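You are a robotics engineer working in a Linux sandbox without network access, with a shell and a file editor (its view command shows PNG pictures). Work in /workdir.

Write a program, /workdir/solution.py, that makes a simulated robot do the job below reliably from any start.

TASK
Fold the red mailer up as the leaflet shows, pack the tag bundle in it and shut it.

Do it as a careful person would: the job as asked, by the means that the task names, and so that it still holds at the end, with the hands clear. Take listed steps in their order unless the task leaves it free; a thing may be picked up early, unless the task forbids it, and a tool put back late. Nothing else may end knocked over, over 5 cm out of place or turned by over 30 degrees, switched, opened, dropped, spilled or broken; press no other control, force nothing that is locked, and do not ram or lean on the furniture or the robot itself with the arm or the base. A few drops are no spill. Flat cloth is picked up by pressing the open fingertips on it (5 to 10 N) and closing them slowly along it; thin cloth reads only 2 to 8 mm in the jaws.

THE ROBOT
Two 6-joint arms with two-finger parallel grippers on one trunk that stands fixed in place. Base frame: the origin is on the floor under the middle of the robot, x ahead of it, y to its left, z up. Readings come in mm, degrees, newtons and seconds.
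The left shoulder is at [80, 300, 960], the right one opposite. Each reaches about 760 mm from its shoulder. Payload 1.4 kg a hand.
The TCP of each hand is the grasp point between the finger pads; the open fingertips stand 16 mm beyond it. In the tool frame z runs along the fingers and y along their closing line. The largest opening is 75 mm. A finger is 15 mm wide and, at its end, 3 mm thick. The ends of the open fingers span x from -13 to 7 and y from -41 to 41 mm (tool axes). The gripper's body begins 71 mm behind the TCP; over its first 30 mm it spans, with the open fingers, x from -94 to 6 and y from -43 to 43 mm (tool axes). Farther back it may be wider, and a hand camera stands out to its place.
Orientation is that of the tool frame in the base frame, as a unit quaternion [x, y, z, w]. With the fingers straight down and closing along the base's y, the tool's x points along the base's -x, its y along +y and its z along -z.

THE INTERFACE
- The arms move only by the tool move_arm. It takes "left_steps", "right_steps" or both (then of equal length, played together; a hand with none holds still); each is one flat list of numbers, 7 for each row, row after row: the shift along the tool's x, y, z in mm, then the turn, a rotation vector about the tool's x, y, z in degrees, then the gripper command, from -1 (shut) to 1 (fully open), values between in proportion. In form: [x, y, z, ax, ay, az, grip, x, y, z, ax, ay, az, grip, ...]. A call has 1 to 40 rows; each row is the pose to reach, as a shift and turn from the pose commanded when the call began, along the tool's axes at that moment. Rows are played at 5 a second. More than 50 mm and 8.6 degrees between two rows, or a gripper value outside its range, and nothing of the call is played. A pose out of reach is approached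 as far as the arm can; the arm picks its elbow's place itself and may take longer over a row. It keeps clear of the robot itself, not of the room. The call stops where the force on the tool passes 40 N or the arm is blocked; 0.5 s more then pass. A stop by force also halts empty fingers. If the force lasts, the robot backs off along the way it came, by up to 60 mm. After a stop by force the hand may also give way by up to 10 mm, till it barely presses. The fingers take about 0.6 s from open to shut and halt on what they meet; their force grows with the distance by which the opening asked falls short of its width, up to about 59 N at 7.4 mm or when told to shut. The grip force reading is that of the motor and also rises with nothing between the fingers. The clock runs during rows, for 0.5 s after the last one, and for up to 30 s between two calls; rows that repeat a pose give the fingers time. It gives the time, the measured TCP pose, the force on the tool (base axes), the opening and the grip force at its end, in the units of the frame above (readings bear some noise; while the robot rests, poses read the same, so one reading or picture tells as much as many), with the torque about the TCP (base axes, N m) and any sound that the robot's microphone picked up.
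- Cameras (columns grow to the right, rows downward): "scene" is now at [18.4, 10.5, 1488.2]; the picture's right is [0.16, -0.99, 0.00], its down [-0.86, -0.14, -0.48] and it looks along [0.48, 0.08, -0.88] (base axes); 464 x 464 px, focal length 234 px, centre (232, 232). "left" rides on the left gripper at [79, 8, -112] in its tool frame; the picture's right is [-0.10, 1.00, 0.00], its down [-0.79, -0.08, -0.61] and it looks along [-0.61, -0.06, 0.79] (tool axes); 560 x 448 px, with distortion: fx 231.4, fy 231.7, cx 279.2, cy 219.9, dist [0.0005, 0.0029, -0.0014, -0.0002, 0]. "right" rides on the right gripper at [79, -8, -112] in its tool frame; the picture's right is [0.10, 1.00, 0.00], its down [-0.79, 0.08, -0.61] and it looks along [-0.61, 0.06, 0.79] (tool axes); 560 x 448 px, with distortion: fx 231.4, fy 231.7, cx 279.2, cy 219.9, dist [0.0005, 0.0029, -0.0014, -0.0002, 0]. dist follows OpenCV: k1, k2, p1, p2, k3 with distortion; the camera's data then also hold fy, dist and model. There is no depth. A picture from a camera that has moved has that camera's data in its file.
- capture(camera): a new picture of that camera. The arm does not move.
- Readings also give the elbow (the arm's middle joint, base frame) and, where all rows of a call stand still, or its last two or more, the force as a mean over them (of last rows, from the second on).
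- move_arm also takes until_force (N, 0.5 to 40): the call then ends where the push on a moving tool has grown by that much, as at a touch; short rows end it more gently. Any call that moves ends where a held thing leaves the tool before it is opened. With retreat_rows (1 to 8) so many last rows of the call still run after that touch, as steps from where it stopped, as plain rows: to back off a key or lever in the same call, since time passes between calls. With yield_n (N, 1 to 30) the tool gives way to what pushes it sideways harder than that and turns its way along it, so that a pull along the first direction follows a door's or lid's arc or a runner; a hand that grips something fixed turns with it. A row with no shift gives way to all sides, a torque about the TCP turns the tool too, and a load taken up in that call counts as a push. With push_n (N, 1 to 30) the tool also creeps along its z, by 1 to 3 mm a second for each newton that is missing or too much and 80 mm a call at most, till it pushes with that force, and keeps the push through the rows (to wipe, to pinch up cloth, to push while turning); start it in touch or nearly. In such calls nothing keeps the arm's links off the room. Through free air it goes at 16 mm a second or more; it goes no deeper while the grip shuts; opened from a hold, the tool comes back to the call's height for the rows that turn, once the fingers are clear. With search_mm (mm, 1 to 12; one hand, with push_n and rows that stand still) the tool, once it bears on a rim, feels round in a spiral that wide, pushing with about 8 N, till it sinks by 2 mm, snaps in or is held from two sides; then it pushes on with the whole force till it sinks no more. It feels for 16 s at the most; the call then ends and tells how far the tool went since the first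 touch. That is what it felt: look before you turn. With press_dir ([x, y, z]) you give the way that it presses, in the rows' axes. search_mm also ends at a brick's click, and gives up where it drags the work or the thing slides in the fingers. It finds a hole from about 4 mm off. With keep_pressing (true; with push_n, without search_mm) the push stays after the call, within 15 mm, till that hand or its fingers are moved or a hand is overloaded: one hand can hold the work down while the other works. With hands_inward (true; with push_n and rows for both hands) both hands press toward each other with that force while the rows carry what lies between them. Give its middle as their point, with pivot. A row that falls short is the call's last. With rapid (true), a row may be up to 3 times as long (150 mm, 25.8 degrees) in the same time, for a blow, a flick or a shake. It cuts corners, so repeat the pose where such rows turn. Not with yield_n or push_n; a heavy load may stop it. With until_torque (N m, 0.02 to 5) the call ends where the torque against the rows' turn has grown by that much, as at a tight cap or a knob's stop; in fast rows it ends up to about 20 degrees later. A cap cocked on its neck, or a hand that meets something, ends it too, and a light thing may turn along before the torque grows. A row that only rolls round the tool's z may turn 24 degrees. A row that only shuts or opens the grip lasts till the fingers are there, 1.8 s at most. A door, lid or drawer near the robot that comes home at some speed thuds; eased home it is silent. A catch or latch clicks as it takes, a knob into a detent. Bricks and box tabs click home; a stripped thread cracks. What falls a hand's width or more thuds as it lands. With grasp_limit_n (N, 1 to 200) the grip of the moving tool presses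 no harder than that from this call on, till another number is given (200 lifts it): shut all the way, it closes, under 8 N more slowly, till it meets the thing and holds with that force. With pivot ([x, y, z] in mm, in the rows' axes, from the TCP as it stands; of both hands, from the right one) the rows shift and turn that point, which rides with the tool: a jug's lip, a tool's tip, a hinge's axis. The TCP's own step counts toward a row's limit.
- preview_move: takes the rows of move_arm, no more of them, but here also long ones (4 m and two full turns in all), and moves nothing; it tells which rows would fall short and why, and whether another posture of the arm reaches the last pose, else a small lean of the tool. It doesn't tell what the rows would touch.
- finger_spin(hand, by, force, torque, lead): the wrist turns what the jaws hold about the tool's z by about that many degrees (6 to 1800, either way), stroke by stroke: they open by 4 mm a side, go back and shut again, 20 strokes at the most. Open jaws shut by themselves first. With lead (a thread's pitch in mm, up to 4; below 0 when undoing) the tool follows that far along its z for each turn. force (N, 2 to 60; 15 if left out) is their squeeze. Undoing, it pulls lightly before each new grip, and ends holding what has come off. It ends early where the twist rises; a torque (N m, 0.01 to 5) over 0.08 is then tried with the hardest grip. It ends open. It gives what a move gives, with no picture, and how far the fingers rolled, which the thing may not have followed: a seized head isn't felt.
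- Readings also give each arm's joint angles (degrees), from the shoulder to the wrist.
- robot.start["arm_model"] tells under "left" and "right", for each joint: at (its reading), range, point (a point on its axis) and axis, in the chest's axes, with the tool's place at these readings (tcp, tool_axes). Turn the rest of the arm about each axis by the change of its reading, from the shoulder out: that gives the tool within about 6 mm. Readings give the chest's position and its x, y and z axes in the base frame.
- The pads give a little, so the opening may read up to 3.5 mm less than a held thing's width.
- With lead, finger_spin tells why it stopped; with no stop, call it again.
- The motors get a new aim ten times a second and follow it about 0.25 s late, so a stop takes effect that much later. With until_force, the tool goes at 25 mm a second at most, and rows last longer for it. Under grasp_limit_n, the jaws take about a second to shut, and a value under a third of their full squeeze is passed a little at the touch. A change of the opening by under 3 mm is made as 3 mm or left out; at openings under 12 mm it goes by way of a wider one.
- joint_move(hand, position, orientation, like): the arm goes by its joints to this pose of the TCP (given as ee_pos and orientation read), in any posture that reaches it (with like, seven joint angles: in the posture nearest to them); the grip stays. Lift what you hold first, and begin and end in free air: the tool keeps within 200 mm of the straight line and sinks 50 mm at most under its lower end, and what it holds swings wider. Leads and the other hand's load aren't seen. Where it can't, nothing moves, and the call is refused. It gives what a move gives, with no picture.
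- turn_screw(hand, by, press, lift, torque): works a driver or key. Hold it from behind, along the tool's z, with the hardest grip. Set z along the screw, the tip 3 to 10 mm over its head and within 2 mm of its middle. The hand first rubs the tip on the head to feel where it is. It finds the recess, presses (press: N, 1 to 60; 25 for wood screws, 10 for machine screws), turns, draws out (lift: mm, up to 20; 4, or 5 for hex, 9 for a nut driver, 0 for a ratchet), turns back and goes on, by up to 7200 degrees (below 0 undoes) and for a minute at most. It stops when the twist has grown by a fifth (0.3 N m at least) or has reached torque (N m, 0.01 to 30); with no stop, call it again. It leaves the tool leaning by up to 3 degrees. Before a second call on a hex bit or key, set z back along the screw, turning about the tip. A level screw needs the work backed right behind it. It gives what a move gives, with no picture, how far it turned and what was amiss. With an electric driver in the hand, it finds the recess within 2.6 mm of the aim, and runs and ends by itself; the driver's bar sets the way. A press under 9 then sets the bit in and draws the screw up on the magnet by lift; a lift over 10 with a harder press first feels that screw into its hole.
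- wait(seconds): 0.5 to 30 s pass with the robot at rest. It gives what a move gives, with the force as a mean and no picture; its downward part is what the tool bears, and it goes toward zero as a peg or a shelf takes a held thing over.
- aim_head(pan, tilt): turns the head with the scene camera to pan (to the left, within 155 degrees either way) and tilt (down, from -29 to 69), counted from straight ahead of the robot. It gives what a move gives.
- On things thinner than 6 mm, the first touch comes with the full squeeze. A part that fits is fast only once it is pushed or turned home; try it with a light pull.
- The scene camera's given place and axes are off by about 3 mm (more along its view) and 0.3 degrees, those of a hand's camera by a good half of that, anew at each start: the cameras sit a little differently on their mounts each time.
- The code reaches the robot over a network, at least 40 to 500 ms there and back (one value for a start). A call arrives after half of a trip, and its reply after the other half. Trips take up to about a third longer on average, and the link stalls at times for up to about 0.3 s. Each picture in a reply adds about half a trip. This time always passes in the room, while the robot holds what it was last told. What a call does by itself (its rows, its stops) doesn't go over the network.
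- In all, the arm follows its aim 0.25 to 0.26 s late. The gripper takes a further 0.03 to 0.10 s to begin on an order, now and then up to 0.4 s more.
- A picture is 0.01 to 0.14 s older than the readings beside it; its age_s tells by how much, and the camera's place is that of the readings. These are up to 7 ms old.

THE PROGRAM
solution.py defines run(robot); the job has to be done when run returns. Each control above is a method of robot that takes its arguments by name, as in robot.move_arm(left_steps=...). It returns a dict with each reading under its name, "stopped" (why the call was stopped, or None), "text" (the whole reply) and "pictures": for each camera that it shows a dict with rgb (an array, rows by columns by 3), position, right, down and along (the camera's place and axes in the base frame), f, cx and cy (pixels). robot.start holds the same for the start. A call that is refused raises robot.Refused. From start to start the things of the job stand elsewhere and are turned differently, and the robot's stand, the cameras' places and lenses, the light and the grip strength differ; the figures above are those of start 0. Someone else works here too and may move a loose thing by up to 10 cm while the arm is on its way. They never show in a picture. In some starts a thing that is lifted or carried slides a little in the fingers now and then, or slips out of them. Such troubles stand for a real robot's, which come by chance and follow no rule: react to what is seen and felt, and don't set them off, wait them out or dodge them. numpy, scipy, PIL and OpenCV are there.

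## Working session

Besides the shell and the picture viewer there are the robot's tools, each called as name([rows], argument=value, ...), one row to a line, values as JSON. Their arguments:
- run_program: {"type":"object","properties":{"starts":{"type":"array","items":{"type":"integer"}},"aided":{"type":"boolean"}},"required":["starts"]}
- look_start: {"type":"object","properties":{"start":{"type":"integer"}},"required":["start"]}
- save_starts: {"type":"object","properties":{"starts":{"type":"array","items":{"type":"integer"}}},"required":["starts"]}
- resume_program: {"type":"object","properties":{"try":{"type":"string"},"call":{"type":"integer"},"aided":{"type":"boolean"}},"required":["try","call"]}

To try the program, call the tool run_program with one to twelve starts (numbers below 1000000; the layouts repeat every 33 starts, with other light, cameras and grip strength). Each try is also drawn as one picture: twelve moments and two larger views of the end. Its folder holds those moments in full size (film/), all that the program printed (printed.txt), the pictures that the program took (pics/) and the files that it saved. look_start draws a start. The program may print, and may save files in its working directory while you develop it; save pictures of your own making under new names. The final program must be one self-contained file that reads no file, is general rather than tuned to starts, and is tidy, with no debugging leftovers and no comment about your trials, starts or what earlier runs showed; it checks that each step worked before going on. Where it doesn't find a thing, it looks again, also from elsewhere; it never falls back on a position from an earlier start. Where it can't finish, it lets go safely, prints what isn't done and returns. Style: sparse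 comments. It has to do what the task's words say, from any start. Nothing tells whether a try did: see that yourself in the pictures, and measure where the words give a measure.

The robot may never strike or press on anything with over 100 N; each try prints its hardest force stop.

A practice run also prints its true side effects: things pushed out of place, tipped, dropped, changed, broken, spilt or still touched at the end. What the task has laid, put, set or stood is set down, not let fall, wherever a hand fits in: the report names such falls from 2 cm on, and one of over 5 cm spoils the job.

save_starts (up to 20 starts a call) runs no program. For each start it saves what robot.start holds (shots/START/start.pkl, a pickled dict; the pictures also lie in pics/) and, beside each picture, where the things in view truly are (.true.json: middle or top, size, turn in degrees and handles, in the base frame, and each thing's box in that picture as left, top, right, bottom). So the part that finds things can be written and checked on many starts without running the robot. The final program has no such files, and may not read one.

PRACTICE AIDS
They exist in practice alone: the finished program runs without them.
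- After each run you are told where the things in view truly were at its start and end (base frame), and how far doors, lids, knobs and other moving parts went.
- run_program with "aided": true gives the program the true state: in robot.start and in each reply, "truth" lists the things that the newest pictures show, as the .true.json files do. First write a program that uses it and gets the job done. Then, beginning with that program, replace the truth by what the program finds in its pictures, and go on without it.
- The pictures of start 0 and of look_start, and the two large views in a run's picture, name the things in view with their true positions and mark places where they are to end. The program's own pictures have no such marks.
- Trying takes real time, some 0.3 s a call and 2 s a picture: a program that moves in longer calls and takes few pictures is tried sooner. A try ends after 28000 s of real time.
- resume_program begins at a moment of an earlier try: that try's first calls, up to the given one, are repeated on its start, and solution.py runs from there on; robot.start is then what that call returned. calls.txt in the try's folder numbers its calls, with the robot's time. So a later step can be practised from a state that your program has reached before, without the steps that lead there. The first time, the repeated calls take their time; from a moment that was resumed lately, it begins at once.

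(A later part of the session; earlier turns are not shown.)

```bash
cd /workdir && wc -l dev/[a-m]_*.py && cat mk.sh && ls runs | tail -20
```

```text
  128 dev/a_kin.py
  134 dev/b_model.py
  262 dev/c_view.py
  159 dev/d_arm.py
   73 dev/e_room.py
  115 dev/f_hands.py
  180 dev/g_eyes.py
  279 dev/h_move.py
  517 dev/k_job.py
   89 dev/m_run.py
 1936 total
#!/bin/bash
# mk.sh X.py [state.pk]
cd /workdir; cat dev/[a-m]_*.py > lib.py; cat lib.py dev/dbg.py > solution.py
if [ -n "$2" ]; then echo "STATE='$(base64 -w0 $2)'" >> solution.py; fi
cat "$1" >> solution.py; python3 -m py_compile solution.py
086_start22
086_start3
086_start5
087_start2
088_start18
089_start2
090_start3
091_start3
092_start3
093_start13
094_start10
094_start13
094_start14
094_start17
094_start4
094_start6
094_start7
094_start9
095_start10
096_start10
```

```bash
cd /workdir && cat dev/k_job.py
```

```text
# ---------------------------------------------------------------- folding

LENGTH = {'front': 157, 'back': 157, 'lid': 145, 'tuck': 137, 'outer': 93, 'top': 87, 'ear': 43, 'wing': 83}
WORKER = {-1: 'left', 1: 'right'}
WALLS = 'front', 'back'
LID_DEPTH = 78  # from the TCP to the crease of the pinched lid


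def moment(kind, angle):
    """What it takes to fold a crease so far, in N mm."""
    return 0.028 * LENGTH[kind] * np.clip(0.41 * angle + 8, 0, max(angle, 0))


def pad(R, toward, width):
    """The end of the pad of the finger that lies toward a side."""
    return vec(1, np.sign(R[:, 1] @ toward) * width / 2, 16)


def side_angles(s, outer, top, inner):
    return {('outer', s): outer, ('top', s): top, ('inner', s): inner}


def front_push(box, lean, angle, share=1.0):
    """The outer pad on the front wall, at first on its overhanging edge; the tool starts with this lean."""
    width = np.interp(angle, (0, 40, 90), (75, 70, 30))
    R = frame(box.way(0.1, sin(np.interp(angle, (0, 60), (lean, 10))), -1), box.way(-1, 0))
    if angle < 80:
        depth = np.interp(angle, (30, 70), (lean - 2, 8))
        p, push = box.at(-42, -WALL - 45.5 * cos(angle), 0.8 + 45.5 * sin(angle)) + R[:, 2] * depth, box.way(0, 4)
    else:
        p = box.but({'front': angle}).at(-42, -WALL - 38, 0, 'front')
        push = moment('front', angle) / 38 * box.way(0, sin(angle), cos(angle))
    return Aim(p, R, width, push * share, pad(R, box.way(0, -1), width))


def wall_grip(box, angle, width=SHUT):
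    box = box.but({'front': angle})
    return Aim(box.at(-42, -WALL - 22, CARD / 2, 'front'), frame(box.way(0, 1, 0, 'front'), box.way(-1, 0)), width)


def side_grip(box, tilt, width=SHUT):
    return Aim(box.at(-78, -20, 28), frame(box.way(0, sin(tilt), -cos(tilt)), box.way(0, -1)), width)


def way_to(start, end):
    return places_between(start, vec(*end[:2], start[2] + wrap(end[2] - start[2])))


class Folder(Mover):
    def __init__(self, robot):
        super().__init__(robot)
        self.lid_depth = LID_DEPTH

    def hold(self, hand, work, boxes, spots, force=20, gripping=False):
        """Pins the card down on one of these spots, clear of the other hand's work and of the card in all these states."""
        card = np.vstack([card_points(box, ['bottom']) for box in boxes])
        card = card[card[:, 2] > TABLE + 4]
        work = work[::max(len(work) // 7, 1)] + work[-1:]
        out = outward(hand, self.box.origin)[0]

        def options():
            for tilt in (30, 20, 42):
                for azimuth in (0, 25, 50, -25, 75):
                    for roll in (0, 45, -45, 90, -90):
                        R = frame(pointing(out - SIGN[hand] * azimuth, tilt), -pointing(out, 90)) @ spin([0, 0, roll])
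                        yield from (Aim(self.box.at(u, v, CARD), R, tip=lowest_tip(R)) for u, v in spots)

        def room(aim):
            own = min(self.room(hand, [aim, aim.shifted(-aim.R[:, 2] * 60)], work[-1]), hand_gap(aim, card).min(initial=99) + 6)
            return own if own < 4 else min(own, self.room(OTHER[hand], work, aim, alone=False))

        aim = choose(options(), room)
        if not gripping and self.room(hand, [aim], alone=False) < min(room(aim), 15):
            self.park(OTHER[hand])
        self.travel(hand, aim.shifted(-aim.R[:, 2] * 60))
        self.confirm()
        self.go(hand, aim.shifted(-aim.R[:, 2] * 4), speed=100)
        self.go(hand, aim.shifted(UP * 2), aim.but(push=-UP * 4), aim.but(push=-UP * force), speed=50)

    def skis(self, s, R, t, force=0):
        """The slopes of both fingers on a side's finished wall, or on its ears, a share t of the way to upright walls."""
        box = self.box
        if box.angles['outer', s] > 80:
            return Aim(box.at(s * 78, -12, 48.6), R, 24, -UP * force, vec(-15, 0, 6))

        def touched(along, t):
            bent = box.but({wall: box.angles[wall] + (94 - box.angles[wall]) * t for wall in WALLS})
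            front, back = (bent.at(s * (EAR + along), k * (WALL + 54.3 - 0.6 * along), 0.8, (wall + ' ear', s)) for wall, k in zip(WALLS, (-1, 1)))
            return (front + back) / 2, abs((back - front) @ box.way(0, 1) * (R[:, 1] @ box.way(0, 1))) - 11
        p, width = touched(choose(range(26, 36), lambda along: OPEN - touched(along, 0)[1], 0, -np.inf), t)
        return Aim(p, R, np.clip(width, 12.5, OPEN), -UP * force, vec(-21, 0, 0))

    def steady(self, s, work):
        """Holds the box by one side, and with that its walls upright."""
        hand, skis = WORKER[s], partial(self.skis, s)

        def room(R):
            return min(self.room(hand, [skis(R, 0), skis(R, 1)], work[0]), self.room(WORKER[-s], work, skis(R, 1), alone=False))

        ways = [self.box.way(-s * cos(turn), sin(turn)) for turn in (0, -10, -20, 10, -30)]
        R = choose((frame(way * sin(tilt) - UP * cos(tilt), way) for tilt in (44, 50) for way in ways), room, 14)
        self.travel(hand, skis(R, 0).shifted(UP * 30))
        self.confirm()
        self.go(hand, skis(R, 0).shifted(UP * 3), skis(R, 0, 7), skis(R, 0, 7), speed=50)
        steps = int(94 - min(self.box.angles[wall] for wall in WALLS)) // 6 + 1
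        self.play({hand: [skis(R, t, 11) for t in np.linspace(0, 1, steps)] + [skis(R, 1, 17)]})
        self.box = self.box.but({'front': 90, 'back': 90})
        self.see()

    def release(self, hand):
        self.let_go(hand)
        self.park(hand, OTHER[hand])

    def pry(self, hand, edge, angles, force):
        """Lifts a flat flap by the friction of a pad on its cut edge; gives the way off it."""
        def pushed(angle, along, down=0, out=0):
            aim, inward = edge(angle)
            return aim.shifted(-inward * out, push=inward * along - UP * down)
        self.travel(hand, pushed(0, 0, out=4).shifted(UP * 30))
        self.go(hand, pushed(0, 0, out=4).shifted(UP * 3), speed=80)
        touch = (0, 1, 4), (0, 5, 4), (0, 5, 4), (3, 5, 2), (6, 4), (6, 4), (force(0) + 1, 2.5), (force(0), 1)
        self.play({hand: [pushed(0, *x) for x in touch] + [pushed(a, force(a)) for a in angles]})
        return pushed(angles[-1], 0), pushed(angles[-1] * 0.8, 0, out=22)

    # ------------------------------------------------------------ back wall

    def lid_edge(self, chord):
        box = self.box
        R, r = frame(box.way(0, -sin(4), -cos(4)), box.way(-1, 0)), TIP - WALL - min(chord, 45) ** 2 / 400
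        return (Aim(box.at(0, WALL + r * cos(chord), r * sin(chord) + 0.2), R, 70, tip=pad(R, box.way(0, 1), 70)),
                box.way(0, -cos(chord), -sin(chord)))

    def lid_grip(self, back, bend, width=SHUT, share=0.0, place=None):
        box = Mailer(self.box.place if place is None else place, {'back': back, 'lid': bend})
        force = share * (moment('back', back) + moment('lid', -bend)) / (LID - WALL)
        return Aim(box.at(0, LID, CARD / 2, 'lid'), frame(box.way(0, -1, 0, 'lid'), box.way(-1, 0)), width,
                   force * box.way(0, 0, 1, 'back'), vec(1, 0, self.lid_depth))

    def lift_lid(self):
        hand = 'left'
        # a first lift leaves the edge just off the table, where the pad gets below it
        self.go(hand, *self.pry(hand, self.lid_edge, np.arange(1, 20, 2), lambda a: 7), speed=60)
        for _ in range(5):
            self.pry(hand, self.lid_edge, np.r_[1:30:2, 31:65:3], lambda a: np.interp(a, (15, 40, 55), (4, 2, 1)))
            self.go(hand, self.lid_edge(0)[0].but(p=self.box.at(0, 84, 98), push=self.box.way(0, -1.5)), speed=70)
            back = self.see({'back': 33, 'lid': 59}, {'back': 0, 'lid': 0}).angles['back']
            if back > 15:
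                return self.pinch_lid(back, 88 - back)
            self.box = self.box.but({'back': 0, 'lid': 0})
        raise Trouble("the lid doesn't lift")

    def pinch_lid(self, back, bend):
        self.lid_depth = LID_DEPTH
        self.go('left', self.lid_grip(back, bend, 30), *[self.lid_grip(back, bend)] * 4, speed=60, grasp_limit_n=40)
        crease, tool = self.see({'back': back, 'lid': bend}).at(0, LID, CARD / 2, 'lid'), self.arms['left'].actual()
        self.lid_depth = (crease - tool.tcp()) @ tool.R[:, 2]

    def take_lid(self):
        """Takes the raised lid between the fingers, coming from its side."""
        self.lid_depth, back = LID_DEPTH, self.box.angles['back']
        rest, bend = self.box.angles['lid'], self.upright(self.box.place) - back

        def way_in(turn):
            wide = self.lid_grip(back, turn, OPEN)
            wide = wide.shifted(self.box.but({'lid': turn}).way(0, 0, np.clip(95 * sin(rest - turn), -45, 45), 'lid'))
            return [wide.shifted(self.box.way(-150, 0)), wide]
        aside, wide = choose(map(way_in, np.arange(max(rest, bend - 20), bend + 25, 5)), partial(self.room, 'left'), 5)
        self.travel('left', aside)
        self.confirm()
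        self.go('left', wide, speed=90)
        self.pinch_lid(back, bend)

    def upright(self, place):
        """The angle at which the left arm can hold the lid with the blank at a place."""
        return choose(range(82, 120, 4), lambda back: self.arms['left'].joints(self.lid_grip(back, 0, place=place).shifted(UP * 4))[1], 8)

    def back_wall(self):
        grip, flat = self.lid_grip, self.box.at(0, TIP, 0, 'tuck')[2] < TABLE + 60
        if flat:
            self.box = Mailer(self.box.place)
            self.bring_blank()
        self.loose |= {'back', 'lid'}
        self.hold('right', [self.lid_edge(0)[0], self.lid_edge(40)[0], grip(90, 0), grip(140, -45)],
                  [self.box.but({'back': 140, 'lid': -45})], [(0, -18), (15, -18)])
        self.see()
        self.lift_lid() if flat else self.take_lid()
        self.go('left', *[grip(*x, share=1) for x in ((42, 45), (55, 32), (72, 16), (90, 0)) if x[0] > self.box.angles['back']], speed=60)
        self.go('left', *[grip(*x, share=1) for x in ((110, -20), (125, -35), (140, -45))], speed=70)
        self.peek()  #D
        self.go('left', grip(120, -30, share=0.5), grip(100, -15), grip(82, 0), speed=70)
        self.see({'back': 82, 'lid': 0})
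        self.go('left', grip(82, 0).shifted(UP * 4))
        self.let_go('right')
        self.park('right')
        self.drag_by_lid()

    def drag_by_lid(self):
        """Takes the blank to where its front wall sticks out over the table's edge."""
        goal = choose((self.edge_place + (x, 0, 0) for x in range(14)), lambda place: self.front_room(Mailer(place), 8), 2, -np.inf)
        path = way_to(self.box.place, goal)
        backs = np.maximum.accumulate([self.upright(place) for place in path])
        back, aim = backs[-1], goal
        self.go('left', *[self.lid_grip(a, 0, place=place).shifted(UP * 4) for a, place in zip(backs, path)], speed=100)
        self.box = self.box.but({'back': back, 'lid': 0})
        for _ in range(2):
            self.box = self.box.at_place(goal)
            miss = (Mailer(goal).at(-42, -RIM) - self.see().at(-42, -RIM))[0]
            if not 1.5 < abs(miss) < 25:
                break
            aim = aim + (miss, 0, 0)
            self.go('left', self.lid_grip(back, 0, place=aim).shifted(UP * 4), speed=50)
        box, wide = self.box, self.lid_grip(back, 0, OPEN, place=aim)
        self.hold('right', [self.arms['left'].aim, wide], [box], [(104, 0), (150, 0)], 12, gripping=True)
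        self.go('left', wide, wide.shifted(box.way(-150, 0)), speed=100)
        self.box = box.but({'back': 72, 'lid': -12})
        self.let_go('right')
        self.park()

    # ------------------------------------------------------------ front wall

    def front_room(self, box, lean):
        return self.room('left', [front_push(box, lean, 0, 0).shifted(box.way(0, -lean / 2))])

    def front_wall(self):
        hand = 'left'
        if not 4 < self.table.front - self.box.at(-42, -RIM)[0] < 35 or abs(wrap(self.box.place[2] + 85)) > 18 or self.front_room(self.box, 6) < 0:
            self.take_lid()
            self.drag_by_lid()
            self.see()
        self.loose.add('front')
        lean = choose(range(16, 5, -1), partial(self.front_room, self.box), 1)

        def push(angle, share=1.0):
            return front_push(self.box, lean, angle, share)
        self.hold('right', [push(a) for a in range(0, 141, 20)] + [wall_grip(self.box, 88)],
                  [self.box.but({'front': a}) for a in (90, 140)], [(40, 22), (55, 10)], 24)
        start = front_push(self.see(), lean, 0, 0).shifted(self.box.way(0, -lean / 2))
        self.travel(hand, start.shifted(self.box.way(0, 12, 30)))
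        self.go(hand, start.shifted(UP * 14), start, push(0), speed=35)
        self.play({hand: [push(a) for a in np.r_[0, 0:40:2.5]]})
        self.peek()  #D
        self.play({hand: [push(a) for a in range(40, 141, 5)] + [push(a, 0) for a in range(135, 80, -10)]})
        if self.see({'front': 80}, {'front': 0}).angles['front'] < 50:
            raise Trouble("the front wall doesn't lift")
        self.go(hand, wall_grip(self.box, 88, 30), *[wall_grip(self.box, 88)] * 3, speed=60, grasp_limit_n=30)
        self.let_go('right')
        self.park('right')
        self.drag_to_bench(partial(wall_grip, angle=88))
        self.box = self.box.but({'front': 74})
        self.go(hand, wall_grip(self.box, 74), *[wall_grip(self.box, 74, 30)] * 2, speed=60)
        self.release(hand)

    def drag_to_bench(self, grip):
        """Takes the box, which the left hand holds, to where the hands have room."""
        self.go('left', *[grip(Mailer(place)) for place in way_to(self.box.place, self.bench_place)], speed=80)
        self.box = self.box.at_place(self.bench_place)

    def centre_box(self):
        """Brings the box back to its place if it has got away from it."""
        miss = self.box.place - self.bench_place
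        if np.abs(miss[:2]).max() < 25 and abs(wrap(miss[2])) < 10:
            return
        grip = partial(wall_grip, angle=self.box.angles['front'])
        if self.box.angles['outer', -1] > 80:
            card = card_points(self.box, only=['lid', 'tuck', ('wing', -1)])
            grip = choose((partial(side_grip, tilt=tilt) for tilt in (25, 35, 45, 15)), lambda grip: self.room('left', [grip(self.box)], card=card))
        wide = grip(self.box, width=26)
        self.travel('left', wide.shifted(-60 * wide.R[:, 2]))
        self.confirm()
        self.go('left', wide, *[grip(self.box)] * 3, speed=60, grasp_limit_n=30)
        self.drag_to_bench(grip)
        self.go('left', *[grip(self.box, width=26)] * 3)
        self.release('left')
        self.see(place=(12, 12, 10))

    # ------------------------------------------------------------ ears

    def ear_push(self, s, wall, angle, share=1.0):
        box, name, t = self.box, (wall + ' ear', s), 1 if wall == 'back' else -1
        bent = box.but({name: angle, wall: np.interp(angle, (0, 110, 160), (box.angles[wall], 58, 45))})
        p, turn = bent.at(s * (EAR + 29), t * (WALL + 15), -4, name), np.interp(angle, (0, 90, 160), (-10, 0, 35))
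        p += bent.way(0, t, 0, wall) * max(TABLE + 9 - p[2], 0) / sin(bent.angles[wall])
        R = facing(WORKER[s], p, box.way(-s * cos(turn) * sin(38), t * sin(turn) * sin(38), -cos(38)), box.way(-s, 0))
        return Aim(p, R, SHUT, share * moment('ear', angle) / 29 * bent.way(0, 0, 1, name), vec(1, 0, 16))

    def ears(self, s):
        hand = WORKER[s]
        self.centre_box()
        self.hold(OTHER[hand], [self.ear_push(s, wall, a) for wall in WALLS for a in (-25, 60, 110, 160)], [self.box], [(-s * 10, 0), (-s * 25, 0)])
        self.see()
        for wall in WALLS:
            name, push = (wall + ' ear', s), partial(self.ear_push, s, wall)
            self.loose.add(name)
            for dwell in (10, 25, 40):
                first = self.box.angles[name] - 25
                if first > 60:
                    break
                self.travel(hand, push(first, 0).shifted(-40 * push(first).R[:, 2]))
                self.go(hand, push(first, 0), speed=70)
                self.play({hand: [push(a) for a in np.arange(first + 10, 162, 9)] + [push(162)] * dwell + [push(a, 0) for a in range(150, 60, -14)]})
                self.let_go(hand, 50)
                self.see({name: 88, wall: 55}, {})
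        self.release(OTHER[hand])

    # ------------------------------------------------------------ side walls

    def side_lean(self, s, lean):
        return self.box.R @ spin([0, s * lean, 0]) @ spin([28, 0, 0]) @ frame(-UP, (0, -1, 0))

    def side_edge(self, s, angle):
        box, R = self.box, self.side_lean(s, 4)
        return (Aim(box.at(s * (131 + 47 * cos(angle)), -22, 47 * sin(angle) + 0.2), R, 40, tip=pad(R, box.way(s, 0), 40) + (6, 0, 0)),
                box.way(-s * cos(angle), 0, -sin(angle)))

    def side_push(self, s, outer, over, lean=0, width=SHUT, reach=23, share=1.0):
        """One finger on the inner wall, which is turned by over against the outer wall."""
        box = self.box
        bent = box.but(side_angles(s, outer, over / 2, over / 2))
        p, R = bent.at(s * (INNER + reach), -6, 0, ('inner', s)), self.side_lean(s, lean)
        arms = [box.local(p) - box.local(bent.at(s * u, 0, 0.8, on)) for u, on in ((SIDE, 'bottom'), (130, ('top', s)))]
        force = np.linalg.solve([(-a[2], s * a[0]) for a in arms], [moment('outer', outer), moment('top', over / 2)])
        force *= share * min(1, 4.5 / max(np.linalg.norm(force), 1e-6))
        tip = pad(R, box.way(-s, 0), width + np.interp(outer + over, (170, 200), (5.6, 0))) + (5, 0, 0)
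        return Aim(p, R, width, box.way(s * force[0], 0, force[1]), tip)

    def lift_side(self, s):
        for _ in range(6):
            if self.box.at(s * END, 0, 0, ('inner', s))[2] > TABLE + 11 or self.box.angles['outer', s] > 30:
                return
            self.go(WORKER[s], *self.pry(WORKER[s], partial(self.side_edge, s), np.arange(4, 77, 6), lambda a: 4), speed=60)
            self.see(side_angles(s, 0, 17, 3), side_angles(s, 0, 0, 0))
        raise Trouble("a side doesn't lift")

    def roll_side(self, s, held, ease):
        hand, way, push = WORKER[s], self.box.way, partial(self.side_push, s)
        if self.box.angles['outer', s] < 75:
            under = push(0, 25, 50, share=0)
            self.travel(hand, under.shifted(way(s * 45, 0, 25)))
            self.go(hand, under.shifted(way(s * 30, 0)), under, push(10, 42, 50, share=0.5), push(35, 50, 45), push(50, 54, 35),
                    push(65, 60, 22, 25), push(80, 66, 10, 45), push(90, 75, 0, 56, 30), speed=45)
        else:
            self.travel(hand, push(90, 75, 0, 56, 30, 0).shifted(UP * 20))
        if 'front' in self.loose:
            # walls that lean in would prop the top strip
            front, back = (self.box.angles[wall] for wall in WALLS)
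            over = np.clip(max(front, back) - 88, 0, 3) + ease
            self.press_walls(held, OTHER[hand], 1.6 * over, np.clip((back - front) / 2, -3, 3), 17 - 2.5 * over)
        self.go(hand, *[push(*x, 32) for x in ((88, 105, -5, 56), (88, 130, -12, 54), (90, 152, -20, 42))], speed=45)
        self.peek()  #D

    def press_walls(self, held, hand, wider, aside, force):
        self.go(hand, *[held.but(width=max(held.width + wider, 12.5), push=self.box.way(0, aside, -force))] * 3, speed=30)
        self.peek()  #D

    def lock_side(self, s, held):
        """Pinches the doubled wall and slides down it till the tab drops into its slot; whether it has."""
        hand, R = WORKER[s], self.side_lean(s, -20)

        def pinch(u, z, width=None):
            gap = (SIDE + CARD / 2 - u) * cos(20) + (48.6 - z) * sin(20)
            return Aim(self.box.at(s * u, -6, z), R, gap if width is None else width, tip=pad(R, self.box.way(-s, 0), gap) + (5, 0, 0))
        self.heard, shut = '', pinch(75.2, 22.5, SHUT)
        self.go(hand, pinch(62, 19), pinch(62, 19), speed=40)
        self.go(hand, pinch(68, 20.5, SHUT), *[shut] * 4, grasp_limit_n=30)
        self.peek()  #D
        for squeeze, down in ((5, 12), (18, 21)):
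            if 'click' not in self.heard:
                self.go(hand, shut, shut, shut.shifted(-UP * down), speed=15, grasp_limit_n=squeeze)
                self.peek()  #D
            # it only takes while the front and back walls are square
            for press in ((0, 0, 17), (-3, 0, 20), (-3, 4, 20), (-3, -4, 20), (6, 0, 9), (0, 0, 14), (-7, 0, 23)):
                if 'click' not in self.heard and 'front' in self.loose:
                    self.press_walls(held, OTHER[hand], *press)
        self.go(hand, shut.shifted(-UP * 5), *[shut.shifted(-UP * 5, width=34)] * 3, grasp_limit_n=200)
        self.let_go(hand)
        return 'click' in self.heard or not self.tab_shows(s)

    def tab_shows(self, s):
        """Whether the holding hand's camera sees a side's white tab out of its slot."""
        view = self.look(WORKER[-s])
        sweep = np.array([self.box.at(s * u, v, z) for u, z in ((72, 3), (48, 3), (28, 30), (36, 40)) for v in (-7, 7)])
        green = view.rgb[..., 1][view.paint([sweep]) > view.hidden]
        return len(green) < 100 or (green > 1.7 * np.median(green) + 30).sum() > 6

    def side(self, s):
        self.centre_box()
        self.loose |= set(side_angles(s, 0, 0, 0))
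        push = partial(self.side_push, s)
        self.steady(-s, [self.side_edge(s, 76)[0], push(90, 75, 0, 56, 30), push(90, 152, -20, 42, 32), push(90, 180, -20, 12, 25)])
        held = self.arms[WORKER[-s]].aim
        self.lift_side(s)
        for ease in (0, 1, -1):
            self.roll_side(s, held, ease)
            self.box = self.box.but({**side_angles(s, 90, 90, 90), ('front ear', s): 90, ('back ear', s): 90})
            if self.lock_side(s, held):
                self.loose -= {*side_angles(s, 0, 0, 0), ('front ear', s), ('back ear', s), *WALLS}
                return self.release(WORKER[-s])
            self.press_walls(held, WORKER[-s], 0, 0, 17)
            self.see(side_angles(s, 88, 55, 85), side_angles(s, 60, 50, 60))
        raise Trouble("a side wall's tab doesn't go into its slot")

    # ------------------------------------------------------------ lid

    def wing_tilt(self, s, turn):
        return self.box.R @ spin([0, 0, -s * turn]) @ frame((-s * sin(50), 0, -cos(50)), (s, 0, 0))

    def wing_grip(self, s, angle, width=SHUT):
        p = self.box.but({'lid': 0, ('wing', s): angle}).at(s * (WING + 16), LID + 48, CARD / 2, ('wing', s))
        return Aim(p, self.wing_tilt(s, angle), width, tip=vec(-5, 0, 16))

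    def wing_squeeze(self, s, angle, lid=0, behind=0, reach=23):
        """The front finger on the wing, the other one behind the lid."""
        box = self.box.but({'lid': 0})
        p, R = box.but({('wing', s): angle, 'lid': lid}).at(s * (WING + reach), LID + 52, 0, ('wing', s)), self.wing_tilt(s, 0)
        width = box.local(p, 'lid')[2] + behind
        tip = pad(R, box.way(0, -1), width + np.interp(angle, (70, 110), (5.6, 0))) - (6, 0, 0)
        return Aim(p, R, width, box.way(-s * np.interp(angle, (60, 100, 140), (0, 3.5, 0)), 0), tip)

    def turn_wing(self, s):
        hand, grip, way = WORKER[s], partial(self.wing_grip, s), self.box.way
        start = grip(0, 60).shifted(way(0, 8))
        self.travel(hand, start.shifted(way(s * 45, 0, 15)))
        self.go(hand, start, grip(0, 30), *[grip(0)] * 3, speed=80, grasp_limit_n=25)
        self.play({hand: [grip(a) for a in np.linspace(5, 116, 23)]})
        self.pause(6)
        self.play({hand: [grip(a) for a in np.linspace(109, 66, 7)] + [grip(66, 16)] * 2})
        self.go(hand, grip(66, 16).shifted(way(s * 22, -30, 10)), speed=80)
        self.go(hand, self.wing_squeeze(s, 60, 0, 40).shifted(way(s * 45, -6, 5)))

    def squeeze_wing(self, s):
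        hand, squeeze, way = WORKER[s], partial(self.wing_squeeze, s), self.box.way
        first, lid = min(self.box.angles['wing', s], 70), self.box.angles['lid']
        start = squeeze(first, lid, 40, 27)
        self.travel(hand, start.shifted(way(s * 45, -6, 5)))
        self.go(hand, start.shifted(way(s * 12, 0)), speed=80)
        self.go(hand, squeeze(80, lid, 40, 26), squeeze(95, lid / 2 - 4, 38, 24), squeeze(115, -13, 36), squeeze(128, -8, 15),
                squeeze(142), squeeze(168), squeeze(168), speed=45, grasp_limit_n=25)
        self.peek()  #D
        loose = squeeze(168).about(POINT).but(width=62).shifted(way(0, -17))
        self.go(hand, loose, loose.shifted(way(s * 75, 0, 15)), speed=60)

    def wing(self, s):
        name, grip = ('wing', s), partial(self.wing_grip, s)
        self.centre_box()
        self.loose.add(name)
        self.steady(-s, [grip(0), grip(60), grip(115), self.wing_squeeze(s, 165)])
        for _ in range(5):
            self.turn_wing(s) if self.box.angles[name] < 40 else self.squeeze_wing(s)
            if self.see(*({name: a, 'lid': -3} for a in (88, 62, 0))).angles[name] > 77:
                self.loose.remove(name)
                return self.release(WORKER[-s])
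        raise Trouble("a wing doesn't stay folded")

    def tuck_grip(self, lid, tuck, width=SHUT):
        box = self.box.but({'lid': lid, 'tuck': tuck})
        return Aim(box.at(-25, TUCK + 12, CARD / 2, 'tuck'), frame(box.way(0, -1, 0, 'tuck'), box.way(-1, 0)), width)

    def tuck_squeeze(self, lid, tuck, tilt=8, behind=0, reach=28, force=0):
        """One finger on the tuck flap, the other behind or on the lid."""
        box = self.box.but({'lid': lid, 'tuck': tuck})
        lean = np.interp(self.bench_place[0], (410, 480), (16, 25))
        p, R = box.at(-12, TUCK + reach, 0, 'tuck'), box.R @ spin([tilt, 0, 0]) @ frame((sin(lean), 0, -cos(lean)), (-1, 0, 0))
        width = box.local(p, 'lid')[2] / cos(lid - tilt) + behind
        tip = pad(R, box.way(0, -1), width + np.interp(tuck + lid - tilt, (70, 110), (5.6, 0))) + (6, 0, 0)
        return Aim(p, R, width, unit(box.at(-12, LID, 0, 'lid') - p) * force, tip)

    def lid_press(self, lid, tilt, width, force):
        R = self.tuck_squeeze(lid, 90, tilt).R
        return Aim(self.box.but({'lid': lid}).at(-12, TUCK - 26, 0, 'lid'), R, width, -UP * force, pad(R, self.box.way(0, 1), width) + (6, 0, 0))

    def fold_tuck(self):
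        hand, grip = 'left', self.tuck_grip
        starts = {tilt: grip(0, tilt, 70).shifted(self.box.way(0, 11 + tilt / 3)) for tilt in range(8, 33, 6)}
        tilt = choose(starts, lambda tilt: self.room(hand, [starts[tilt].shifted(UP * 45)]), 4)
        self.travel(hand, starts[tilt].shifted(UP * 45))
        self.go(hand, starts[tilt], grip(4, tilt, 30), *[grip(4, tilt)] * 3, speed=80, grasp_limit_n=25)
        self.play({hand: [grip(4 - 22 * t, tilt + (100 - tilt) * t) for t in np.linspace(0.05, 1, 20)]
                   + [grip(-18 + 14 * t, 100 - 48 * t) for t in np.linspace(0.15, 1, 7)] + [grip(-4, 52, 24)] * 2})
        self.go(hand, grip(-4, 52, 24).shifted(-grip(-4, 52).R[:, 2] * 40), speed=80)
        self.see({'lid': -8, 'tuck': 50}, {'lid': -8})

    def lid(self):
        hand, grip, squeeze, press = 'left', self.tuck_grip, self.tuck_squeeze, self.lid_press
        self.centre_box()
        self.loose.add('tuck')
        self.steady(1, [grip(4, 8), grip(-7, 50), grip(-18, 100), squeeze(15, 64, 0, 25), squeeze(0, 165)])
        for _ in range(3):
            if self.box.angles['tuck'] < 35:
                self.fold_tuck()
        start = squeeze(-8, 50, 8, 25, 31)
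        self.travel(hand, start.shifted(self.box.way(0, 8, 20)))
        self.go(hand, start.shifted(self.box.way(0, 4, 4)), squeeze(8, 54, 4, 25, 30, 0.5), squeeze(16, 64, -2, 20, 29, 1),
                squeeze(20, 80, -8, 15, force=2), squeeze(22, 95, -8, 6, force=3), squeeze(22, 106, -8, force=3), squeeze(24, 112, -8),
                speed=45, grasp_limit_n=40)
        self.peek()  #D
        self.let_go('right')
        self.play({hand: [squeeze(a, 112, a - 32) for a in np.linspace(28, 75, 14)]})
        self.peek()  #D
        self.go(hand, press(75, 25, 42, 2), press(78, 5, 52, 3), speed=45)
        self.go(hand, press(89, 0, 56, 5), press(93, 0, 56, 10), press(93, 0, 56, 10), speed=30)
        self.peek()  #D
        self.box = self.box.but({'lid': 91, 'tuck': 88})
        self.park('right')
        # a crease that is held for a while springs back less
        self.pause(8)
        self.release(hand)
        self.inspect_lid()

    def inspect_lid(self):
        """Looks at the lid from the side."""
        box = self.see(place=(15, 15, 8))
        self.travel('right', self.wing_squeeze(1, 60, 0, 40).but(p=box.at(150, 0, 75)))
        if self.see(*({'lid': lid, 'tuck': tuck} for lid, tuck in ((90, 88), (72, 75), (50, 60)))).angles['lid'] > 84:
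            self.loose -= {'lid', 'tuck'}
        self.park('right')
```

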